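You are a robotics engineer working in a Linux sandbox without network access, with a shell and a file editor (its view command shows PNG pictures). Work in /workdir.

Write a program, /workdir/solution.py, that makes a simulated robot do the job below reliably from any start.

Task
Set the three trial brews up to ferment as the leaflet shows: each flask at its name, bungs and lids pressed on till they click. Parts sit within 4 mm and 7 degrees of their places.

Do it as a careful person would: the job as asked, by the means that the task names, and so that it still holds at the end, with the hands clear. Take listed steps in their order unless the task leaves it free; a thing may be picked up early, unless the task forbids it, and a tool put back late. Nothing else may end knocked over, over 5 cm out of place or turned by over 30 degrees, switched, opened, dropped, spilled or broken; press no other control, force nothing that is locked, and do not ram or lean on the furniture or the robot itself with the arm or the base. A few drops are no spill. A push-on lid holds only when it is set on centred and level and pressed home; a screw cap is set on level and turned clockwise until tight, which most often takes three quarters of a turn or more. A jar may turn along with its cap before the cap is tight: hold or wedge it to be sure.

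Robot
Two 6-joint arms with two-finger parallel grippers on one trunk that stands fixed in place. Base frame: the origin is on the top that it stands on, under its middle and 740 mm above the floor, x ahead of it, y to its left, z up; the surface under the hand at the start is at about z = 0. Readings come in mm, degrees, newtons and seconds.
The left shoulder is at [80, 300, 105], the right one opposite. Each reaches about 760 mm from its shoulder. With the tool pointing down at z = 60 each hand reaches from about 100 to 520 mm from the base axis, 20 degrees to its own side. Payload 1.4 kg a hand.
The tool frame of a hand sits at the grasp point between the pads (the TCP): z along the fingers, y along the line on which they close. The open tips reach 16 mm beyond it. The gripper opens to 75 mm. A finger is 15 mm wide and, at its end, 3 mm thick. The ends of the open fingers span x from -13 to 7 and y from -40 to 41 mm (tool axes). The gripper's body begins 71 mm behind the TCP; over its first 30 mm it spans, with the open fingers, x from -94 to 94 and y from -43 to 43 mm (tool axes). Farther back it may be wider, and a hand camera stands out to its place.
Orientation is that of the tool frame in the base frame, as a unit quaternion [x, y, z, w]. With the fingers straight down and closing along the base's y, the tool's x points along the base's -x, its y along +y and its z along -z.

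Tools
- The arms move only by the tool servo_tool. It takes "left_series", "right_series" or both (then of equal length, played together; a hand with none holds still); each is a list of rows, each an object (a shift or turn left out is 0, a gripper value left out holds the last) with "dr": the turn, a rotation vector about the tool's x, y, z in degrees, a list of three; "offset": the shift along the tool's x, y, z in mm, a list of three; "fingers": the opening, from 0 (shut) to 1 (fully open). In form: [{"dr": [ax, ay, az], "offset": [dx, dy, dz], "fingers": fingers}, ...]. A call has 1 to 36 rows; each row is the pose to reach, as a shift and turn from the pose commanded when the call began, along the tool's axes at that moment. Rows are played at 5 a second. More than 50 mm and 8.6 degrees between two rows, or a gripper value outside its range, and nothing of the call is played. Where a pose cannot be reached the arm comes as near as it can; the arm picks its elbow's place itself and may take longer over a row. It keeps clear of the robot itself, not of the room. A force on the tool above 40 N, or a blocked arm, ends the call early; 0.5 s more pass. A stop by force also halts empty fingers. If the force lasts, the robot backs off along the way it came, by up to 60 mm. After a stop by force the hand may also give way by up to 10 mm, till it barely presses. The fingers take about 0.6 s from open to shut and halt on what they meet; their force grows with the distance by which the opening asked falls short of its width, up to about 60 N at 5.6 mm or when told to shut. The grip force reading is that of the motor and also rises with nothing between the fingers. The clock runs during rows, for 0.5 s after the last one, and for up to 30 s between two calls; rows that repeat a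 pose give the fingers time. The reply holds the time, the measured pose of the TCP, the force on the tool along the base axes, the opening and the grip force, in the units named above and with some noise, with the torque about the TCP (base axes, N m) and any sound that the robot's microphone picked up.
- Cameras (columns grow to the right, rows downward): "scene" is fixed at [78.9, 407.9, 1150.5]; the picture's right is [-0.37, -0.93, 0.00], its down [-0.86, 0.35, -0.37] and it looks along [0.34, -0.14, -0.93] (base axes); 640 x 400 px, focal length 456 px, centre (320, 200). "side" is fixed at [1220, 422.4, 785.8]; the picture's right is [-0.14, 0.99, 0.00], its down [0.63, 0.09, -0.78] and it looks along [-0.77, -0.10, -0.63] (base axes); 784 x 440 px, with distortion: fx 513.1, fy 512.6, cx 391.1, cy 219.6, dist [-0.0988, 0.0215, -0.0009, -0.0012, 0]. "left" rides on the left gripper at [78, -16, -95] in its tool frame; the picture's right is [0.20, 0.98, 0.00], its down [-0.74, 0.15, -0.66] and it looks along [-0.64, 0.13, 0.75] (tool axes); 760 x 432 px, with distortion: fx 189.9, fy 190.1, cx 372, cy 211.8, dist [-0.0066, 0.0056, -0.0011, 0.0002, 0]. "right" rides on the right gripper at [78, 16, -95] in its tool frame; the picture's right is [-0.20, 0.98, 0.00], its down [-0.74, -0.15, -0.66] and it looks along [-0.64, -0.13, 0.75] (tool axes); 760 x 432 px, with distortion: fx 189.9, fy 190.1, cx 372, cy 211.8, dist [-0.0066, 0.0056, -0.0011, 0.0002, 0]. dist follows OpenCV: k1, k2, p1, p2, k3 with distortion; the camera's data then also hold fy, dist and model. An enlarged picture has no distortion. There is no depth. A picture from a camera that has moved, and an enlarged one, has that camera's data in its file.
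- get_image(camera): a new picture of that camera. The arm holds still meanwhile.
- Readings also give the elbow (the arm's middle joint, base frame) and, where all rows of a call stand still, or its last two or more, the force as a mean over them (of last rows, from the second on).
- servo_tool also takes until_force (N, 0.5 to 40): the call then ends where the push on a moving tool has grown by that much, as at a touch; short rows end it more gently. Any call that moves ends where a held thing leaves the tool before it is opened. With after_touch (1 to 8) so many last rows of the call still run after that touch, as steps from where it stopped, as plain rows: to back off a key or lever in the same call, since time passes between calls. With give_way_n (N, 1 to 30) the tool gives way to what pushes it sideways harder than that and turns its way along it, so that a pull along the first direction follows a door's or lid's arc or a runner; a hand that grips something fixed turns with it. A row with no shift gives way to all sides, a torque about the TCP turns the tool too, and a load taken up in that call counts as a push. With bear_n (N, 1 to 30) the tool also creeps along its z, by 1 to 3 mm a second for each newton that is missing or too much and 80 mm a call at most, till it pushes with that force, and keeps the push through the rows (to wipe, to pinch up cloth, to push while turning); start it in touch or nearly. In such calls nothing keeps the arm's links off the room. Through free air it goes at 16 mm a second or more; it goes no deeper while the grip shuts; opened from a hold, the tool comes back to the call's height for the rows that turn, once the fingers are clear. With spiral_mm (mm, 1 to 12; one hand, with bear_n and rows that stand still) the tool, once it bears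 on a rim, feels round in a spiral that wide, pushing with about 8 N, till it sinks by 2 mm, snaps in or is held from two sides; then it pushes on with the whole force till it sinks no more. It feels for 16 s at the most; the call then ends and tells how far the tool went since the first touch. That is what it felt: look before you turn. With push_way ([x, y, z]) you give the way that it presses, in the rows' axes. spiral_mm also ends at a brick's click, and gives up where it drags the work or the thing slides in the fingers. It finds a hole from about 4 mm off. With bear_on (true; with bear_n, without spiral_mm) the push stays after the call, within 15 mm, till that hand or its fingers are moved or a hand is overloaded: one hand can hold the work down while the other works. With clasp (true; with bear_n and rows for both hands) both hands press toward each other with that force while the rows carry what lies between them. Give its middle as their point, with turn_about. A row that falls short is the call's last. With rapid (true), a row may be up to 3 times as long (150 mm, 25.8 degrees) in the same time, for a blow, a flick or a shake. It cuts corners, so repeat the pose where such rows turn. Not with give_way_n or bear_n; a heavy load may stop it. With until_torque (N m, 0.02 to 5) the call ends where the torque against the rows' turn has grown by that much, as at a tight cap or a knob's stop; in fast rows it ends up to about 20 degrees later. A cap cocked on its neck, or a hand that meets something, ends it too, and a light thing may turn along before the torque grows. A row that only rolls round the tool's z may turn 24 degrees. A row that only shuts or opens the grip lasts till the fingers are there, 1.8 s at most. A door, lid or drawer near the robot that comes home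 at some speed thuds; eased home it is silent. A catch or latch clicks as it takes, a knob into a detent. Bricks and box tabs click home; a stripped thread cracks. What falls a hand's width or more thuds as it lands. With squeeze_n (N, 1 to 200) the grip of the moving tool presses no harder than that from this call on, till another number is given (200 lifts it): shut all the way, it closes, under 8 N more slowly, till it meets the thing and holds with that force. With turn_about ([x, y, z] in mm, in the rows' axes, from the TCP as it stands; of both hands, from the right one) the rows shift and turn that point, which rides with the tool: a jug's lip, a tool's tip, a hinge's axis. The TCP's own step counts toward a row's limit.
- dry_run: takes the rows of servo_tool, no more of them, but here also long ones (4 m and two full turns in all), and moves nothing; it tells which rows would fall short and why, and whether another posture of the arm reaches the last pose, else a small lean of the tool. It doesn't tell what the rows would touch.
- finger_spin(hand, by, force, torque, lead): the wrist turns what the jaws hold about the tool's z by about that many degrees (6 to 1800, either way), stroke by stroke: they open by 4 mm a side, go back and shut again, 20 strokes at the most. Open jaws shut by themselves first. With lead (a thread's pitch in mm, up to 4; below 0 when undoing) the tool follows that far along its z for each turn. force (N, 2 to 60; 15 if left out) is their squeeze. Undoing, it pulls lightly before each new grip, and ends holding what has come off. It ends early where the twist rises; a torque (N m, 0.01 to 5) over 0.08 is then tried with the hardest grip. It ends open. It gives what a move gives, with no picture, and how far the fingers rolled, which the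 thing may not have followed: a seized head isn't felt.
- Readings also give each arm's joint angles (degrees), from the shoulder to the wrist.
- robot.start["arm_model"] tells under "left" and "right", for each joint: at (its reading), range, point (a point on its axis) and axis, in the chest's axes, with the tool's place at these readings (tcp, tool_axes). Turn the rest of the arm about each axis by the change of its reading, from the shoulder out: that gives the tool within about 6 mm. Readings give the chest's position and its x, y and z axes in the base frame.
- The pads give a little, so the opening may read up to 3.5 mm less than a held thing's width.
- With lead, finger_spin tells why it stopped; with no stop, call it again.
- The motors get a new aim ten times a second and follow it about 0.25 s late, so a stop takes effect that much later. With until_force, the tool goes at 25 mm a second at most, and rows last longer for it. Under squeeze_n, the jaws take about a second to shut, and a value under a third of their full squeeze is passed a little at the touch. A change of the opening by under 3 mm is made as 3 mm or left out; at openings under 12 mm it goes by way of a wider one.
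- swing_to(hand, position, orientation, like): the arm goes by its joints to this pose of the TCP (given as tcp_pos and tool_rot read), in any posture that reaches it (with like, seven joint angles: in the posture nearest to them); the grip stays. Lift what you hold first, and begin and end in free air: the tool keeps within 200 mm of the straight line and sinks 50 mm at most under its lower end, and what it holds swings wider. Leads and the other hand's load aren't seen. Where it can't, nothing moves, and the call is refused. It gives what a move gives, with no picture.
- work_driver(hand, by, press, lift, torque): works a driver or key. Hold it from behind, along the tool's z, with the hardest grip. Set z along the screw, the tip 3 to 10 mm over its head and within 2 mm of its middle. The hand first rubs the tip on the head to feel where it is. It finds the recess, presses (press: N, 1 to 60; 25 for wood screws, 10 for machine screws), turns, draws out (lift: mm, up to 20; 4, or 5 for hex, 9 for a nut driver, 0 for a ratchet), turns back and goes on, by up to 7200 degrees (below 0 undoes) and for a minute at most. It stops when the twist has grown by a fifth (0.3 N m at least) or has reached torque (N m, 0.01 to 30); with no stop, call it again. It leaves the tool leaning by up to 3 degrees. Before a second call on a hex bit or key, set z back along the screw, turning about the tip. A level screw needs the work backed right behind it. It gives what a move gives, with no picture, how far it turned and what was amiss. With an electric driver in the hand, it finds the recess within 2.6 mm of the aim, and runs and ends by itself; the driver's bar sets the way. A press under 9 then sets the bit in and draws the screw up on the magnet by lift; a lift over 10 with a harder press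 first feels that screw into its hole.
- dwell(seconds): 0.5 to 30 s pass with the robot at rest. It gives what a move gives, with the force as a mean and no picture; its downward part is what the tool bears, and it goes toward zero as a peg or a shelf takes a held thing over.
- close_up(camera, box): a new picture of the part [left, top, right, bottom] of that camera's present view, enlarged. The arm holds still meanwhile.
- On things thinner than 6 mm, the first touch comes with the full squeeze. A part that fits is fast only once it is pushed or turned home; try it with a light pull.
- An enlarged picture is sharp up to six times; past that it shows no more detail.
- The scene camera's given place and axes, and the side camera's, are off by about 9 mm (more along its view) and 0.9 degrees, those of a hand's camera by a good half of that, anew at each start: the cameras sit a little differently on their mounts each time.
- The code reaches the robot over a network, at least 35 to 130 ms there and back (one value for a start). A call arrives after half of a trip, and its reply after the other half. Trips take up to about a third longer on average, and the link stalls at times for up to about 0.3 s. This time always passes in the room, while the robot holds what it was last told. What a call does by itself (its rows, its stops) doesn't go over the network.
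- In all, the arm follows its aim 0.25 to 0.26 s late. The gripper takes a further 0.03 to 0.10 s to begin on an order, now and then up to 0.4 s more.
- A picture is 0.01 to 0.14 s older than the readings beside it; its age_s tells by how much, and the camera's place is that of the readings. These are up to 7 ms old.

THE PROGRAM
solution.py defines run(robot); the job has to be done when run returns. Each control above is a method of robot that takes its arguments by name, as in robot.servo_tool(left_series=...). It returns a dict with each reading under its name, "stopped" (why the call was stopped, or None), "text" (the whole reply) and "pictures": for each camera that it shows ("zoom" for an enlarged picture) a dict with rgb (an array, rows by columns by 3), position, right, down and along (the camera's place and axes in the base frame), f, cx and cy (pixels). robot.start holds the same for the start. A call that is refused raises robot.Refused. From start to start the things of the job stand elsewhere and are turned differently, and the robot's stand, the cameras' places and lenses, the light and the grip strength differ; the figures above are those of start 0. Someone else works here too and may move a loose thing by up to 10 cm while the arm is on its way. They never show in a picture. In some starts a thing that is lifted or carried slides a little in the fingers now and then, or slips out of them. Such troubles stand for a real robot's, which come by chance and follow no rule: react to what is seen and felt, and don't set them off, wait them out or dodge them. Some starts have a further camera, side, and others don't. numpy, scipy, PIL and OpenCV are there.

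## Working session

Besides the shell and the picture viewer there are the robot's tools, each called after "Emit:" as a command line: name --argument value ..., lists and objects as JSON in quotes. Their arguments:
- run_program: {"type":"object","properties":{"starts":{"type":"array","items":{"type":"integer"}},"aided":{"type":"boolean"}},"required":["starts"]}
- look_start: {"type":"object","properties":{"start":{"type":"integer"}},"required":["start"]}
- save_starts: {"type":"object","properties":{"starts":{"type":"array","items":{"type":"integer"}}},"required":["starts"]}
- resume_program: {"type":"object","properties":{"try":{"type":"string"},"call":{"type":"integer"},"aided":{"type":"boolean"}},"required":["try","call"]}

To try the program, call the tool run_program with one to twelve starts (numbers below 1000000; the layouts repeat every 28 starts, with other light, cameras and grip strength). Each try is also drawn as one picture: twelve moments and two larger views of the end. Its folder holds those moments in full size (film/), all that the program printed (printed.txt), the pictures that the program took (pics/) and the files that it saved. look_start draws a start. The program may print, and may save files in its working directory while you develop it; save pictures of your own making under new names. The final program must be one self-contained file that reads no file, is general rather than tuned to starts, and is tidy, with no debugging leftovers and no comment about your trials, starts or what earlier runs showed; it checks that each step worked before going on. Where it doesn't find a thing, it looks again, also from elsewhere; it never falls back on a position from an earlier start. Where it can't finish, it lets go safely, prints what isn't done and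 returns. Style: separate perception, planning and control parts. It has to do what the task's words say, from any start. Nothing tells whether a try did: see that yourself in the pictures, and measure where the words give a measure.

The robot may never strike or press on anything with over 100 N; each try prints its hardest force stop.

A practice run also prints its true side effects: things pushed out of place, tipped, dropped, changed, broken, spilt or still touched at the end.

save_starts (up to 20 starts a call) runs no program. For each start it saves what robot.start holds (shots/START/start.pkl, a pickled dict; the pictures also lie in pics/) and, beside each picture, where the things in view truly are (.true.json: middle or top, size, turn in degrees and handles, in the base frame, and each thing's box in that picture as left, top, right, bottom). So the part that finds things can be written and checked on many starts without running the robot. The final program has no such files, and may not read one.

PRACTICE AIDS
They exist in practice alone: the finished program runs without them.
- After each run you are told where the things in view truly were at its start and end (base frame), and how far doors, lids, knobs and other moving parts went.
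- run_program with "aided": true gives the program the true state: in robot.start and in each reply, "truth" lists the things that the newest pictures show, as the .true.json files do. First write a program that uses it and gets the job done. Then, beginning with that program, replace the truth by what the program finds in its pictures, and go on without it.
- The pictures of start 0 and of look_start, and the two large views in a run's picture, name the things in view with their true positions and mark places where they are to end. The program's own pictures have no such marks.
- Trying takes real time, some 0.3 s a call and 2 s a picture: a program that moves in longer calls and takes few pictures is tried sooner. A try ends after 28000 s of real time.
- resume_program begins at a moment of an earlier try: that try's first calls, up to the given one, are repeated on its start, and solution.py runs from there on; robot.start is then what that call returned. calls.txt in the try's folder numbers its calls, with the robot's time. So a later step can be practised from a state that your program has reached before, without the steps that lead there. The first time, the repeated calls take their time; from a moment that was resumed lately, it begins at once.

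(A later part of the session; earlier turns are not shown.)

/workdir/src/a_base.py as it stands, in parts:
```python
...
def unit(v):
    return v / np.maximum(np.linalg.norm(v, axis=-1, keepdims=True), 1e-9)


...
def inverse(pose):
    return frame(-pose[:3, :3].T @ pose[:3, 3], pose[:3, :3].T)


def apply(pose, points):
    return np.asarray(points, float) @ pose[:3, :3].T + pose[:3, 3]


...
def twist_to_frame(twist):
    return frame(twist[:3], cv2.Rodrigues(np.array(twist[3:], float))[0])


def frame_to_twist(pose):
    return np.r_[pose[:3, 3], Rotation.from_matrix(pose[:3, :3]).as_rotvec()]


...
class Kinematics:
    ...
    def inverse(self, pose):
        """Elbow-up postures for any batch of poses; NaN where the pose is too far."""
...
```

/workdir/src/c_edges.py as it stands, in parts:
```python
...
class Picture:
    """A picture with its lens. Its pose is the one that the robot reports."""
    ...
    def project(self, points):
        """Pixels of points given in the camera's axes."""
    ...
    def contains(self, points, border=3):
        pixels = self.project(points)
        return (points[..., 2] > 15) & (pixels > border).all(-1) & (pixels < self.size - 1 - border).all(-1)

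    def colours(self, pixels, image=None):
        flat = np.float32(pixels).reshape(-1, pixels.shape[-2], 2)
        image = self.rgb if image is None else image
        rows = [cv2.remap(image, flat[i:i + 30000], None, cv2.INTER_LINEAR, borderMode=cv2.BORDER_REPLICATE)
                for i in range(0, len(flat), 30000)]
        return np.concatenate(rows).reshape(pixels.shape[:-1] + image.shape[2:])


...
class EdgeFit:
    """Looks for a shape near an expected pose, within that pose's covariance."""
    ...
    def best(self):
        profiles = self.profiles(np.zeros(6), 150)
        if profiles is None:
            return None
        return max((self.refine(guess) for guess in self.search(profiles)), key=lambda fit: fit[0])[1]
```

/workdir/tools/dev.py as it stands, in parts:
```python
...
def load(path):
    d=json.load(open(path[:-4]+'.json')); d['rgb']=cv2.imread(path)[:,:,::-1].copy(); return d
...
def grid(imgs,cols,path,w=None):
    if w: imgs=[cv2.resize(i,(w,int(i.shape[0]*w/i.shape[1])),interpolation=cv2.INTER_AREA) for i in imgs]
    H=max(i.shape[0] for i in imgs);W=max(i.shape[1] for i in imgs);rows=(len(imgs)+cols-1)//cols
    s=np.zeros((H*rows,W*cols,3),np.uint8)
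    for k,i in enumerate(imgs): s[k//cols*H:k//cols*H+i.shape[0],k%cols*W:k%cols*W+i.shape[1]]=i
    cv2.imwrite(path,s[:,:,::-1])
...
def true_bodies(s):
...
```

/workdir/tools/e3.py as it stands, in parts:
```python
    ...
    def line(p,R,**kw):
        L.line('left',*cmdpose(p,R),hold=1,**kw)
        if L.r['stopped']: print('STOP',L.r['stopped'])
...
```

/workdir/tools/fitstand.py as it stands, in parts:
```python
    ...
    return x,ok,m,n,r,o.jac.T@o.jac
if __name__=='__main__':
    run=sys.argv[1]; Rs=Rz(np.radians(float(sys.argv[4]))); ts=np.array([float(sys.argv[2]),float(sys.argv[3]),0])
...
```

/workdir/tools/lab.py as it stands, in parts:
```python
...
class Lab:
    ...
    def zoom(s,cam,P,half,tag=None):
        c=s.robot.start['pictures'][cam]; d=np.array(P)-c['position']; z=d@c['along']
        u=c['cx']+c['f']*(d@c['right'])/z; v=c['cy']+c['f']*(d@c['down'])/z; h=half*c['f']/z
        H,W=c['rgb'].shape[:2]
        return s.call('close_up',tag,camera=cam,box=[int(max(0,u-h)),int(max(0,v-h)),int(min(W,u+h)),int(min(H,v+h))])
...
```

```bash
cd /workdir; cat tools/dev.py tools/t1.py tools/lab.py tools/truth.py tools/mont.py tools/e3.py
```

```text
import sys,json,pickle,glob,time
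exec(''.join(open(f).read() for f in sorted(glob.glob('/workdir/src/[a-y]_*.py'))))
np.set_printoptions(precision=2,suppress=True,linewidth=180)
def load(path):
    d=json.load(open(path[:-4]+'.json')); d['rgb']=cv2.imread(path)[:,:,::-1].copy(); return d
def draw(pic,items,scale=1,img=None):
    if img is None: img=cv2.resize(np.clip(pic.rgb,0,255).astype(np.uint8),None,fx=scale,fy=scale,interpolation=cv2.INTER_CUBIC)
    for shape,pose,col in items:
        if shape.pieces:
            o=shape.outline(inverse(pose)[:3,3]); P=apply(pose,o.points[o.seen])
        else: P=apply(pose,shape.corners)
        P=P[pic.contains(P)]
        for u in (pic.project(P)+.5)*scale-.5: cv2.circle(img,(int(u[0]*16),int(u[1]*16)),16 if shape.pieces else 64,col,-1,cv2.LINE_AA,4)
    return img
def grid(imgs,cols,path,w=None):
    if w: imgs=[cv2.resize(i,(w,int(i.shape[0]*w/i.shape[1])),interpolation=cv2.INTER_AREA) for i in imgs]
    H=max(i.shape[0] for i in imgs);W=max(i.shape[1] for i in imgs);rows=(len(imgs)+cols-1)//cols
    s=np.zeros((H*rows,W*cols,3),np.uint8)
    for k,i in enumerate(imgs): s[k//cols*H:k//cols*H+i.shape[0],k%cols*W:k%cols*W+i.shape[1]]=i
    cv2.imwrite(path,s[:,:,::-1])
KIND={'flask stand':'stand','cider flask':'cider','plum wine flask':'plum','ginger beer flask':'ginger','catch jar':'water','airlock cup':'cup','airlock float':'float','bored bung':'bung','airlock lid':'lid','airlock holder':'holder','blow-off tube':'tube','leaflet':'leaflet'}
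def true_bodies(s):
    sys.path.insert(0,'/workdir/tools'); from truth import things
    out=[]
    for t in things(s):
        k=KIND[t['name']]; y=t['yaw']*DEG; p=np.array([*t['centre'][:2],t['foot_top_z'][0]])
        if k=='tube': y+=np.pi; p=p-46.3*np.array([np.cos(y),np.sin(y),0])
        out.append((k,upright(p,y)))
    return out
exec(open('/workdir/tools/dev.py').read())
B=true_bodies(0); rng=np.random.default_rng(0); imgs=[]
for n,kinds in (('004',['cider','ginger']),('010',['water']),('012',['cup','holder']),('014',['bung','float']),('018',['lid']),('031',['stand'])):
    pic=Picture(load(f'runs/007_start0/pics/{n}_zoom.png')); it=[]
    for k,T in B:
        if k not in kinds: continue
        E=inverse(pic.pose)@T; C=np.diag(np.r_[8,8,8,.02,.02,.02]**2); t=time.time()
        s=EdgeFit(pic,SHAPES[k],E,C,lambda P:np.zeros(len(P),bool),rng).best()
        if s: print(n,k,s.count,round(s.quality,2),frame_to_twist(inverse(E)@s.pose),round(time.time()-t,2)); it.append((SHAPES[k],s.pose,(255,0,255)))
    imgs.append(draw(pic,it))
grid(imgs,2,'out/a.png')
import time, pickle
LOG=[]
def strip(r): return {k:v for k,v in r.items() if k!='pictures'}
class Lab:
    def __init__(s,robot):
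        s.robot=robot; s.r=robot.start; s.cmd={}
        for side in ('left','right'):
            s.cmd[side]=(np.array(s.r[side+'_tcp_pos']),Ro.from_quat(s.r[side+'_tool_rot']).as_matrix())
    def call(s,name,tag=None,**kw):
        t=time.time(); r=getattr(s.robot,name)(**kw)
        if 'time_s' in r: s.r=r
        LOG.append(dict(name=name,tag=tag,kw=kw,r=strip(r),cmd=dict(s.cmd),dt=time.time()-t,pics={c:{k:v for k,v in p.items() if k!='rgb'} for c,p in r.get('pictures',{}).items()}))
        return r
    def q(s,side): return from_reading(side,s.r[side+'_joint angles'])
    def swing(s,side,p,R,tag=None):
        a=ik(side,np.array(p,float),R)
        s.cmd[side]=(np.array(p,float),R)
        return s.call('swing_to',tag,hand=side,position=[float(x) for x in p],orientation=[float(x) for x in Ro.from_matrix(R).as_quat()],like=[float(x) for x in to_reading(side,a)])
    def rows(s,side,poses,fingers=None,tag=None,**kw):
        p0,R0_=s.cmd[side]; rows=[]
        for p,R in poses:
            row=dict(offset=[float(x) for x in R0_.T@(p-p0)],dr=[float(x) for x in np.degrees(Ro.from_matrix(R0_.T@R).as_rotvec())])
            if fingers is not None: row['fingers']=fingers
            rows.append(row)
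        s.cmd[side]=poses[-1]
        return s.call('servo_tool',tag,**{side+'_series':rows},**kw)
    def line(s,side,p,R=None,step=30,hold=0,**kw):
        p0,Ra=s.cmd[side]; p=np.array(p,float); R=Ra if R is None else R
        w=Ro.from_matrix(Ra.T@R).as_rotvec()
        n=int(max(1,np.ceil(np.linalg.norm(p-p0)/step),np.ceil(np.degrees(np.linalg.norm(w))/(step/5))))
        return s.rows(side,[(p0+(p-p0)*k/n,Ra@Ro.from_rotvec(w*k/n).as_matrix()) for k in list(range(1,n+1))+[n]*hold],**kw)
    def report(s,side,tag=''):
        p,R=s.cmd[side]; a=ik(side,p,R); q=s.q(side)
        print(tag,'t',s.r['time_s'],'q',np.degrees(q).round(1),'dq',None if a is None else np.degrees(q-a).round(2),'dp',(np.array(s.r[side+'_tcp_pos'])-p).round(1),'F',s.r[side+'_force'],'T',s.r[side+'_ft_torque'],s.r['stopped'] or '')
    def zoom(s,cam,P,half,tag=None):
        c=s.robot.start['pictures'][cam]; d=np.array(P)-c['position']; z=d@c['along']
        u=c['cx']+c['f']*(d@c['right'])/z; v=c['cy']+c['f']*(d@c['down'])/z; h=half*c['f']/z
        H,W=c['rgb'].shape[:2]
        return s.call('close_up',tag,camera=cam,box=[int(max(0,u-h)),int(max(0,v-h)),int(min(W,u+h)),int(min(H,v+h))])
    def save(s): pickle.dump(LOG,open('log.pkl','wb'))
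np.set_printoptions(precision=2,suppress=True,linewidth=200)
import json,glob,pickle,numpy as np
def things(s):
    out={}
    for cam in ('scene','side','left','right'):
        try: d=json.load(open(f'/workdir/shots/{s}/pics/000_{cam}.true.json'))
        except FileNotFoundError: continue
        for t in d['things']:
            out[(t['name'],tuple(t['centre']))]=t
    return list(out.values())
def start(s): return pickle.load(open(f'/workdir/shots/{s}/start.pkl','rb'))
import sys
from PIL import Image, ImageDraw
out=sys.argv[1]; cols=int(sys.argv[2]); w=int(sys.argv[3]); files=sys.argv[4:]
ims=[Image.open(f).convert('RGB') for f in files]
ims=[im.resize((w,int(im.height*w/im.width)),Image.LANCZOS) for im in ims]
h=max(im.height for im in ims)
rows=(len(ims)+cols-1)//cols
s=Image.new('RGB',(w*cols,h*rows))
for i,im in enumerate(ims):
    ImageDraw.Draw(im).text((4,4),files[i].split('/')[-1],fill=(255,0,255))
    s.paste(im,((i%cols)*w,(i//cols)*h))
s.save(out)
OFF=np.radians([0.5,-0.2,0.95,3.1,-0.1,0.3])
def run(robot):
    L=Lab(robot); t0=time.time()
    def cmdpose(p,R):
        a=ik('left',np.array(p,float),R); return fk('left',a-OFF)
    def go(p,R,**kw):
        p,R=cmdpose(p,R); a=ik('left',p,R); a0=ik('left',*L.cmd['left'])
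        k=int(max(2,np.ceil(np.abs(a-a0).max()/np.radians(2.5))))
        L.rows('left',[fk('left',a0+(a-a0)*i/min(k,34)) for i in list(range(1,min(k,34)+1))+[min(k,34)]],**kw)
        if L.r['stopped']: print('STOP',L.r['stopped']); raise SystemExit
    def line(p,R,**kw):
        L.line('left',*cmdpose(p,R),hold=1,**kw)
        if L.r['stopped']: print('STOP',L.r['stopped'])
    def hz(P,half,tag):
        p,R=fk('left',L.q('left')+OFF); d=R.T@(np.array(P)-p)-[78,-16,-95]; z=d@[-.643,.133,.755]
        u=372+190*(d@[.202,.979,0])/z; v=212+190*(d@[-.739,.153,-.656])/z; h=max(36,half*190/z)
        r=L.call('close_up',tag,camera='left',box=[int(max(0,u-h)),int(max(0,v-h)),int(min(760,u+h)),int(min(432,v+h))]); return r
    def bearing(x,y): return np.degrees(np.arctan2(y-300,x-60))
    def truth(name):
        r=L.call('get_image',camera='scene'); print([(t['name'],t['centre'],t['tilt'],t['yaw']) for t in r['truth'] if name in t['name']] if isinstance(r['truth'],list) else r['truth'])
    L.line('right',[230,-330,140],step=20)
    L.line('left',[380,295,150],tool(0,20))
    for (x,y,z,half,zz) in ((576,471,78,90,80),(576,471,135,35,150),(628,212,58,70,90),(628,212,105,35,140)):
        b=bearing(x,y); u=np.array([np.cos(np.radians(b)),np.sin(np.radians(b)),0])
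        go(np.array([x,y,zz])-u*(90 if half>50 else 65),tool(b,48)); hz([x,y,z],half,'look')
    go([380,295,200],tool(0,40))
    for name,x,y,z,th,half in (('bung',391,-5,24,40,30),('float',253,36,24,40,30),('lid',141,-39,17,40,32),('cup',347,-98,78,45,60)):
        b=bearing(x,y); R=tool(b,th); P=np.array([x,y,z],float)
        go(P+[0,0,140],R); line(P-R[:,2]*50+[0,0,10],R); hz(P-[0,0,8],half,'pre'); L.call('get_image','pre',camera='left')
        line(P,R); L.report('left',name)
        L.rows('left',[L.cmd['left']]*1,fingers=0.); print(name,L.r['left_width'],L.r['left_finger_force'])
        line(P+[0,0,60],R); hz(P+[0,0,52 if name!='cup' else 35],half,'held'); truth(name); print(fk('left',L.q('left')+OFF)[0],L.r['left_width'],L.r['left_finger_force'])
        go(P+[0,0,170],tool(b,90)); hz(P+[0,0,165 if name!='cup' else 150],half,'under'); truth(name)
        go(P+[0,0,60],R); line(P+[0,0,2],R,step=10); L.rows('left',[L.cmd['left']]*1,fingers=1.); line(P+[0,0,140],R)
    x,y=324.,-241.; b=bearing(x,y); P=np.array([370,-247,120.])
    go([330,-110,200],tool(-65,55)); hz(P,100,'tube'); hz([415,-253,125],35,'tube'); L.call('get_image','tube',camera='left')
    L.save(); print('real',time.time()-t0)
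```

View /workdir/start0/pics/000_side.png

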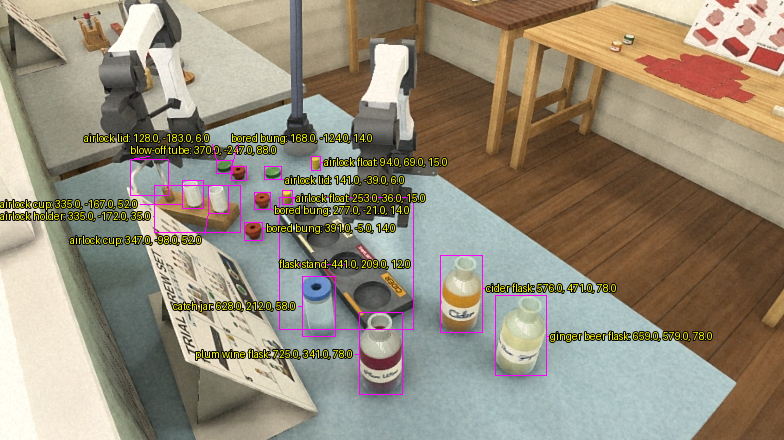

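```bash
cd /workdir; cat shots/0/pics/000_scene.true.json | head -c 6000; echo; cat tools/fitarm.py; cat tools/kin.py; ls runs/007_start0/pics | head -300 | tr '\n' ' '
```

```text
{"time_s": 0.0, "things": [{"name": "flask stand", "centre": [441.0, 209.0, 12.0], "size": [400.0, 110.0, 24.0], "yaw": -139.0, "tilt": 0, "foot_top_z": [0.0, 24.0], "box": [267, 169, 422, 270]}, {"name": "cider flask", "centre": [576.0, 471.0, 78.0], "size": [72.0, 72.0, 155.0], "yaw": -145.0, "tilt": 0, "foot_top_z": [0.0, 155.0], "box": [212, 178, 247, 220]}, {"name": "plum wine flask", "centre": [725.0, 341.0, 78.0], "size": [72.0, 72.0, 155.0], "yaw": -140.0, "tilt": 0, "foot_top_z": [0.0, 155.0], "box": [243, 111, 274, 158]}, {"name": "ginger beer flask", "centre": [659.0, 579.0, 78.0], "size": [72.0, 72.0, 155.0], "yaw": -106.0, "tilt": 0, "foot_top_z": [0.0, 155.0], "box": [161, 164, 200, 207]}, {"name": "catch jar", "centre": [628.0, 212.0, 58.0], "size": [52.0, 50.0, 115.0], "yaw": -134.0, "tilt": 0, "foot_top_z": [0.0, 115.0], "box": [306, 131, 326, 157]}, {"name": "airlock cup", "centre": [347.0, -98.0, 52.0], "size": [34.0, 34.0, 84.0], "yaw": -99.0, "tilt": 0, "foot_top_z": [10.0, 94.0], "box": [460, 189, 480, 210]}, {"name": "airlock float", "centre": [253.0, 36.0, 15.0], "size": [21.0, 21.0, 30.0], "yaw": -136.0, "tilt": 0, "foot_top_z": [0.0, 30.0], "box": [429, 252, 440, 263]}, {"name": "airlock cup", "centre": [335.0, -167.0, 52.0], "size": [34.0, 34.0, 84.0], "yaw": -99.0, "tilt": 0, "foot_top_z": [10.0, 94.0], "box": [485, 184, 506, 204]}, {"name": "airlock float", "centre": [94.0, 69.0, 15.0], "size": [21.0, 21.0, 30.0], "yaw": -147.0, "tilt": 0, "foot_top_z": [0.0, 30.0], "box": [447, 316, 459, 327]}, {"name": "blow-off tube", "centre": [370.0, -247.0, 88.0], "size": [103.0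, 15.0, 166.0], "yaw": 173.0, "tilt": 1, "foot_top_z": [4.0, 172.0], "box": [514, 139, 539, 178]}, {"name": "bored bung", "centre": [391.0, -5.0, 14.0], "size": [38.0, 38.0, 28.0], "yaw": -153.0, "tilt": 0, "foot_top_z": [0.0, 28.0], "box": [418, 196, 433, 211]}, {"name": "bored bung", "centre": [277.0, -21.0, 14.0], "size": [38.0, 38.0, 28.0], "yaw": -101.0, "tilt": 0, "foot_top_z": [0.0, 28.0], "box": [443, 232, 459, 247]}, {"name": "bored bung", "centre": [168.0, -124.0, 14.0], "size": [38.0, 38.0, 28.0], "yaw": -133.0, "tilt": 0, "foot_top_z": [0.0, 28.0], "box": [499, 256, 516, 272]}, {"name": "airlock lid", "centre": [141.0, -39.0, 6.0], "size": [42.0, 42.0, 12.0], "yaw": -133.0, "tilt": 0, "foot_top_z": [0.0, 12.0], "box": [472, 279, 491, 296]}, {"name": "airlock lid", "centre": [128.0, -183.0, 6.0], "size": [42.0, 42.0, 12.0], "yaw": -140.0, "tilt": 0, "foot_top_z": [0.0, 12.0], "box": [525, 263, 543, 280]}, {"name": "airlock holder", "centre": [335.0, -172.0, 35.0], "size": [200.0, 70.0, 70.0], "yaw": -99.0, "tilt": 0, "foot_top_z": [0.0, 70.0], "box": [449, 180, 533, 223]}]}
import sys; sys.path.insert(0,'/workdir/tools')
from fitstand import *
F=[f for f in pickle.load(open('runs/007_start0/fits.pkl','rb')) if f['ok'].sum()>=85]
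cams=[Cam(f['f']) for f in F]
MASS=[(1,[0,0,132],1.47),(2,[122,0,54],.98),(3,[0,0,-50],.47),(4,[0,0,-10],.4),(5,[0,0,-70],.7)]
def grav(a):
    P,A,p,R=chain('left',a); Rs=[Rz(a[0])]
    for f,x in zip((Ry,Ry,Ry,Rx,Rz),a[1:]): Rs.append(Rs[-1]@f(x))
    t=np.zeros(6)
    for j,c,m in MASS:
        C=P[j]+Rs[j]@c
        for i in range(j+1): t[i]+=A[i]@np.cross((C-P[i])/1000,[0,0,-9.81*m])
    return t
# joint readings refined with camera pose
M=[]
for f,c in zip(F,cams):
    p,R=fk('left',f['q']); M.append(np.r_[R.T@(c.c0-p),Ro.from_matrix(R.T@c.R0).as_rotvec()])
M=np.array(M); print('mount',M.mean(0),M.std(0)[:3],np.degrees(M.std(0)[3:])); mt=M.mean(0)[:3]; mR=Ro.from_rotvec(M.mean(0)[3:]).as_matrix()
for f,c in zip(F,cams):
    def r(a): p,R=fk('left',a); return np.r_[(p+R@mt-c.c0)/.1,np.degrees(Ro.from_matrix(R@mR@c.R0.T).as_rotvec())/.03,np.degrees(a-f['q'])/.04]
    f['q2']=least_squares(r,f['q'],x_scale=.01).x; f['g']=grav(f['q'])
def run(use,verbose=False,geo=True):
    names=dict(off=(6,3),eye=(6,[5,5,5,1,1,1]),st=(3,[1,1,.5]),geo=(6,.5),comp=(6,[.3,.3,.3,1,1,1]),back=(6,.5),dirn=(6,.5),scale=(6,2),nuis=(6*len(F),use.get('nuis',1)))
    idx={};sd=[]
    for k,(n,s) in names.items():
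        if k in use: idx[k]=slice(len(sd),len(sd)+n); sd+=list(np.broadcast_to(s,n))
    sd=np.array(sd,float)
    def get(x,k): return x[idx[k]] if k in idx else np.zeros(names[k][0])
    def res(x,split=False):
        st=get(x,'st'); P,N,K=edges(G0+get(x,'geo')); P=P@Rz(np.radians(-139+st[2])).T+[441+st[0],209+st[1],0]; out=[]
        e=get(x,'eye'); nu=get(x,'nuis').reshape(-1,6)
        for i,(f,c) in enumerate(zip(F,cams)):
            d=get(x,'off')+get(x,'comp')*f['g']+get(x,'back')*np.tanh(f['g']/.05)+get(x,'dirn')*np.sign(f['q']-f['cmd'])+get(x,'scale')*f['q']+nu[i]
            p,R=fk('left',f['q2']+np.radians(d)); c.c=p+R@(mt+e[:3]); c.R=R@Ro.from_rotvec(np.radians(e[3:])).as_matrix()@mR
            ok=f['ok']; out.append(((c.proj(P[ok])-f['m'][ok])*f['n'][ok]).sum(1))
        return out if split else np.r_[np.concatenate(out)/.3,x/sd]
    o=least_squares(res,np.zeros(len(sd)),loss='soft_l1',max_nfev=25); rr=res(o.x,True); C=np.sqrt(np.diag(np.linalg.inv(o.jac.T@o.jac)))
    print(list(use),'cost',round(o.cost),'med',np.median(np.abs(np.concatenate(rr))).round(3))
    for k in idx:
        if k!='nuis': print('   ',k,o.x[idx[k]],'+-',C[idx[k]])
        else: print('    nuis sd',o.x[idx[k]].reshape(-1,6).std(0))
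    return o.x,idx
b=dict(off=1,eye=1,st=1,geo=1)
run(b); run(dict(b,comp=1)); run(dict(b,comp=1,back=1)); run(dict(b,comp=1,back=1,dirn=1));run(dict(b,comp=1,back=1,scale=1))
x,idx=run(dict(b,comp=1,nuis=.3))
for f,n in zip(F,x[idx['nuis']].reshape(-1,6)): print(n,f['g'],np.degrees(f['q']-f['cmd']).round(1))
import numpy as np
from scipy.spatial.transform import Rotation as Ro
def Rx(a): c,s=np.cos(a),np.sin(a); return np.array([[1,0,0],[0,c,-s],[0,s,c]])
def Ry(a): c,s=np.cos(a),np.sin(a); return np.array([[c,0,s],[0,1,0],[-s,0,c]])
def Rz(a): c,s=np.cos(a),np.sin(a); return np.array([[c,-s,0],[s,c,0],[0,0,1]])
R0=np.diag([-1.,1,-1])
BASE={'left':np.array([60.,300,0]),'right':np.array([60.,-300,0])}
def from_reading(side,q):
    s=1 if side=='left' else -1
    return np.radians([-s*q[0],q[1],q[3]-90,q[4]-90,s*(q[5]-90),s*q[6]])
def to_reading(side,a):
    s=1 if side=='left' else -1
    a=np.degrees(a)
    return [-s*a[0],a[1],0.,a[2]+90,a[3]+90,s*a[4]+90,s*a[5]]
def limits(side):
    lo=np.array([-173 if side=='left' else -148,-88,-88,-178,-88,-118.]);hi=np.array([148 if side=='left' else 173,118,85,-2,88,118.])
    return np.radians(lo),np.radians(hi)
def chain(side,a):
    R1=Rz(a[0]);p1=BASE[side];p2=p1+R1@[20,0,105]
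    R2=R1@Ry(a[1]);p3=p2+R2@[0,0,264]
    R3=R2@Ry(a[2]);p4=p3+R3@[245,0,60]
    R4=R3@Ry(a[3]);p5=p4+R4@[0,0,-74]
    R5=R4@Rx(a[4]);R6=R5@Rz(a[5]);p=p5+R6@[-44,0,-166.3]
    return np.array([p1,p2,p3,p4,p5,p5]),np.array([R1[:,2],R2[:,1],R3[:,1],R4[:,1],R5[:,0],R6[:,2]]),p,R6@R0
def fk(side,a): return chain(side,a)[2:]
def jac(side,a):
    P,A,p,R=chain(side,a)
    return np.vstack([np.cross(A,p-P).T,A.T])
L3=np.hypot(245,60);G3=np.arctan2(245,60)
def ik(side,p,R,margin=0.):
    Rf=R@R0;W=p-Rf@[-44,0,-166.3]-BASE[side]
    a1=np.arctan2(W[1],W[0]);M=Rz(-a1)@Rf
    a5=np.arcsin(np.clip(-M[1,2],-1,1));phi=np.arctan2(M[0,2],M[2,2]);a6=np.arctan2(M[1,0],M[1,1])
    r=np.hypot(W[0],W[1])-20+74*np.sin(phi);z=W[2]-105+74*np.cos(phi)
    c=(r*r+z*z-264**2-L3**2)/(2*264*L3)
    if abs(c)>1: return None
    e=np.arccos(c);a2=np.arctan2(r,z)-np.arctan2(L3*np.sin(e),264+L3*np.cos(e));a3=e-G3
    a=np.array([a1,a2,a3,phi-a2-a3,a5,a6]);lo,hi=limits(side)
    if (a<lo+margin).any() or (a>hi-margin).any(): return None
    return a
def tool(az,th):
    return Rz(np.radians(az))@Ry(-np.radians(th))@R0
000_left.json 000_left.png 000_right.json 000_right.png 000_scene.json 000_scene.png 000_side.json 000_side.png 003_zoom.json 003_zoom.png 004_zoom.json 004_zoom.png 005_zoom.json 005_zoom.png 006_zoom.json 006_zoom.png 007_zoom.json 007_zoom.png 008_zoom.json 008_zoom.png 009_zoom.json 009_zoom.png 010_zoom.json 010_zoom.png 011_zoom.json 011_zoom.png 012_zoom.json 012_zoom.png 013_zoom.json 013_zoom.png 014_zoom.json 014_zoom.png 015_zoom.json 015_zoom.png 016_zoom.json 016_zoom.png 017_zoom.json 017_zoom.png 018_zoom.json 018_zoom.png 019_zoom.json 019_zoom.png 020_zoom.json 020_zoom.png 021_zoom.json 021_zoom.png 022_zoom.json 022_zoom.png 023_zoom.json 023_zoom.png 024_zoom.json 024_zoom.png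 025_zoom.json 025_zoom.png 026_zoom.json 026_zoom.png 027_zoom.json 027_zoom.png 028_zoom.json 028_zoom.png 029_zoom.json 029_zoom.png 031_zoom.json 031_zoom.png 032_scene.json 032_scene.png 033_side.json 033_side.png 035_left.json 035_left.png 038_left.json 038_left.png 040_left.json 040_left.png 043_left.json 043_left.png 045_left.json 045_left.png 048_left.json 048_left.png 050_left.json 050_left.png 052_left.json 052_left.png 055_left.json 055_left.png 057_left.json 057_left.png 060_left.json 060_left.png 062_left.json 062_left.png 065_left.json 065_left.png 067_left.json 067_left.png 070_left.json 070_left.png 073_left.json 073_left.png 075_left.json 075_left.png 078_left.json 078_left.png 080_left.json 080_left.png 082_left.json 082_left.png 085_left.json 085_left.png 087_left.json 087_left.png 090_left.json 090_left.png 092_left.json 092_left.png 094_left.json 094_left.png 097_left.json 097_left.png 099_left.json 099_left.png 102_left.json 102_left.png 104_left.json 104_left.png 107_left.json 107_left.png 110_zoom.json 110_zoom.png 113_zoom.json 113_zoom.png 115_zoom.json 115_zoom.png 119_left.json 119_left.png 
```

```bash
cd /workdir; python3 - <<'E'
import cv2,glob,json
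for f in sorted(glob.glob('runs/008_start0/pics/*zoom.png')):
    d=json.load(open(f[:-4]+'.json')); print(f[-12:],cv2.imread(f).shape,round(d['f']),[round(x) for x in d['position']])
E
python3 tools/mont.py out/a.png 4 480 runs/008_start0/pics/{005,007,010,012}_zoom.png runs/007_start0/pics/{004,006,008,010}_zoom.png
```

```text
005_zoom.png (434, 760, 3) 515 [394, 389, 95]
007_zoom.png (434, 760, 3) 1146 [415, 395, 162]
010_zoom.png (434, 760, 3) 660 [430, 224, 106]
012_zoom.png (434, 760, 3) 1147 [451, 220, 153]
018_zoom.png (434, 760, 3) 1147 [276, 73, 97]
023_zoom.png (434, 760, 3) 916 [299, 53, 103]
027_zoom.png (434, 760, 3) 888 [316, 37, 127]
037_zoom.png (434, 760, 3) 1146 [157, 136, 102]
043_zoom.png (434, 760, 3) 916 [175, 112, 106]
046_zoom.png (434, 760, 3) 878 [188, 94, 131]
056_zoom.png (434, 760, 3) 1116 [91, 90, 93]
062_zoom.png (434, 760, 3) 860 [99, 60, 100]
066_zoom.png (434, 760, 3) 817 [105, 39, 123]
076_zoom.png (434, 760, 3) 594 [248, 6, 140]
082_zoom.png (434, 760, 3) 455 [268, -22, 145]
086_zoom.png (434, 760, 3) 412 [281, -42, 180]
094_zoom.png (434, 760, 3) 550 [266, -16, 188]
095_zoom.png (434, 760, 3) 1146 [266, -16, 188]
```

View /workdir/out/a.png

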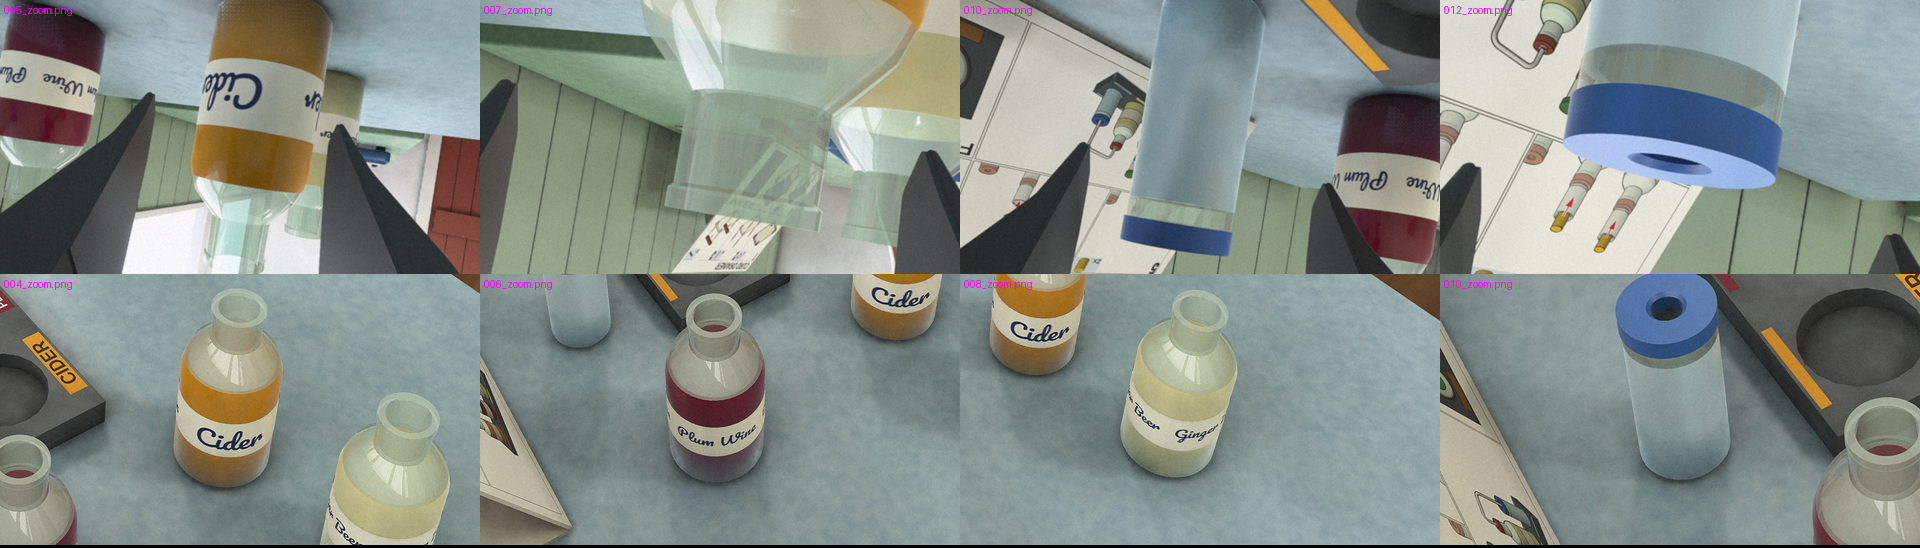

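```bash
cd /workdir; cat > tools/t2.py <<'E'
exec(open('/workdir/tools/dev.py').read())
from scipy.optimize import least_squares
B=true_bodies(0); rng=np.random.default_rng(0); out={}
for cam,ns in (('side',[4,6,8,10,12,14,16,18,20,22,24,26,28,31]),('scene',[3,5,7,9,11,13,15,17,19,21,23,25,27,29])):
    pics=[Picture(load(f'runs/007_start0/pics/{n:03d}_zoom.png')) for n in ns]
    x=np.zeros(6)
    for it,sd in enumerate((12,1.5)):
        S=[]
        for pic in pics:
            base=pics[0].pose; C=base@twist_to_frame(x)@inverse(base)@pic.pose
            for k,T in B:
                if k not in ('water','bung','float','lid','stand','cup'): continue
                E=inverse(C)@T
                if not pic.contains(apply(E,SHAPES[k].middle),40): continue
                s=EdgeFit(pic,SHAPES[k],E,np.diag(np.r_[sd,sd,sd,.01,.01,.01]**2),lambda P:np.zeros(len(P),bool),rng).best()
                if s and s.quality>.45: S.append((pic,k,T,s))
        def res(x):
            r=[]
            for pic,k,T,s in S:
                E=inverse(base@twist_to_frame(x)@inverse(base)@pic.pose)@T
                d=frame_to_twist(inverse(E)@s.pose@twist_to_frame(s.twist))
                I=np.linalg.solve(np.eye(6)+s.information@np.diag(np.r_[.3,.3,.1,.003,.003,.005]**2),s.information)
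                w,V=np.linalg.eigh((I+I.T)/2); r.append(np.sqrt(np.maximum(w,0))*(V.T@d))
            return np.r_[np.concatenate(r),x/np.r_[8,8,12,.015,.015,.015]]
        o=least_squares(res,x,loss='cauchy',x_scale=np.r_[1,1,1,.001,.001,.001]); x=o.x
        print(cam,len(S),x[:3],np.degrees(x[3:]),o.cost)
    out[cam]=base@twist_to_frame(x)@inverse(base)
pickle.dump(out,open('out/fix0.pkl','wb'))
E
python3 tools/t2.py
cat > tools/t3.py <<'E'
exec(open('/workdir/tools/dev.py').read())
B=true_bodies(0); FIX=pickle.load(open('out/fix0.pkl','rb'))
def rect(pic,C,T,R,z0,z1,s=5):
    eye=(inverse(T)@C)[:3,3]; u=unit(np.r_[-eye[1],eye[0],0])
    xs=np.arange(-R,R,1/s); zs=np.arange(z1,z0,-1/s)
    P=xs[None,:,None]*u+zs[:,None,None]*UP
    img=pic.colours(pic.project(apply(inverse(C)@T,P))).clip(0,255).astype(np.uint8).copy()
    for z in range(int(np.ceil(z0/10))*10,int(z1),10):
        y=int((z1-z)*s); cv2.line(img,(0,y),(12,y),(255,0,255)); cv2.putText(img,str(z),(12,y+4),0,.35,(255,0,255))
    return img
def unwrap(pic,C,T,r,z0,z1,s=5):
    eye=(inverse(T)@C)[:3,3]; a=np.arctan2(eye[1],eye[0])+np.linspace(-1.4,1.4,160); zs=np.arange(z1,z0,-1/s)
    P=r*np.c_[np.cos(a),np.sin(a),0*a][None]+zs[:,None,None]*UP
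    img=pic.colours(pic.project(apply(inverse(C)@T,P))).clip(0,255).astype(np.uint8).copy()
    for z in range(int(np.ceil(z0/10))*10,int(z1),10):
        y=int((z1-z)*s); cv2.line(img,(0,y),(12,y),(255,0,255)); cv2.putText(img,str(z),(12,y+4),0,.35,(255,0,255))
    return img
if __name__=='__main__':
    imgs=[]
    for n,k in ((4,'cider'),(6,'plum'),(8,'ginger')):
        pic=Picture(load(f'runs/007_start0/pics/{n:03d}_zoom.png')); T=dict(B)[k]; C=FIX['side']@pic.pose
        imgs+=[np.hstack([rect(pic,C,T,42,-10,175,4),unwrap(pic,C,T,35.3,-10,175,4)])]
    grid(imgs,3,'out/a.png')
E
python3 tools/t3.py
```

```text
side 29 [  1.94   4.86 -10.29] [-0.6   0.23  0.23] 65.60551529305712
side 26 [  1.26   4.59 -10.52] [-0.62  0.26  0.25] 51.839254855373675
scene 12 [-6.49 -2.04  2.84] [ 0.38 -0.25  0.01] 19.356956001790337
scene 19 [-6.71  0.47  3.23] [ 0.5  -0.24 -0.02] 31.64235939739837
```

View /workdir/out/a.png

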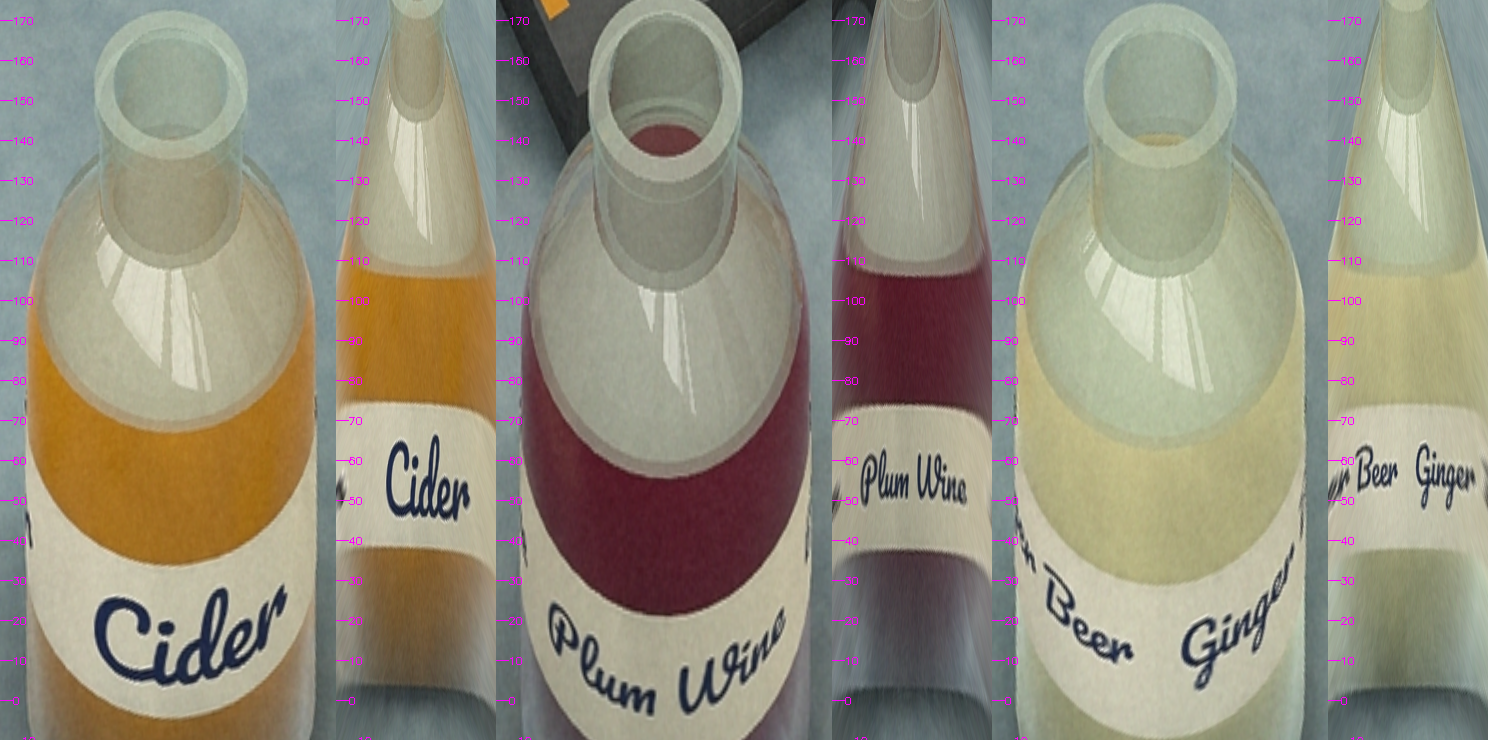

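```bash
cd /workdir; python3 tools/mont.py out/a.png 3 640 runs/008_start0/pics/{018,043,046,062,066,076,082,086,094,095}_zoom.png runs/007_start0/pics/{012,020}_zoom.png
```

```text
(no output)
```

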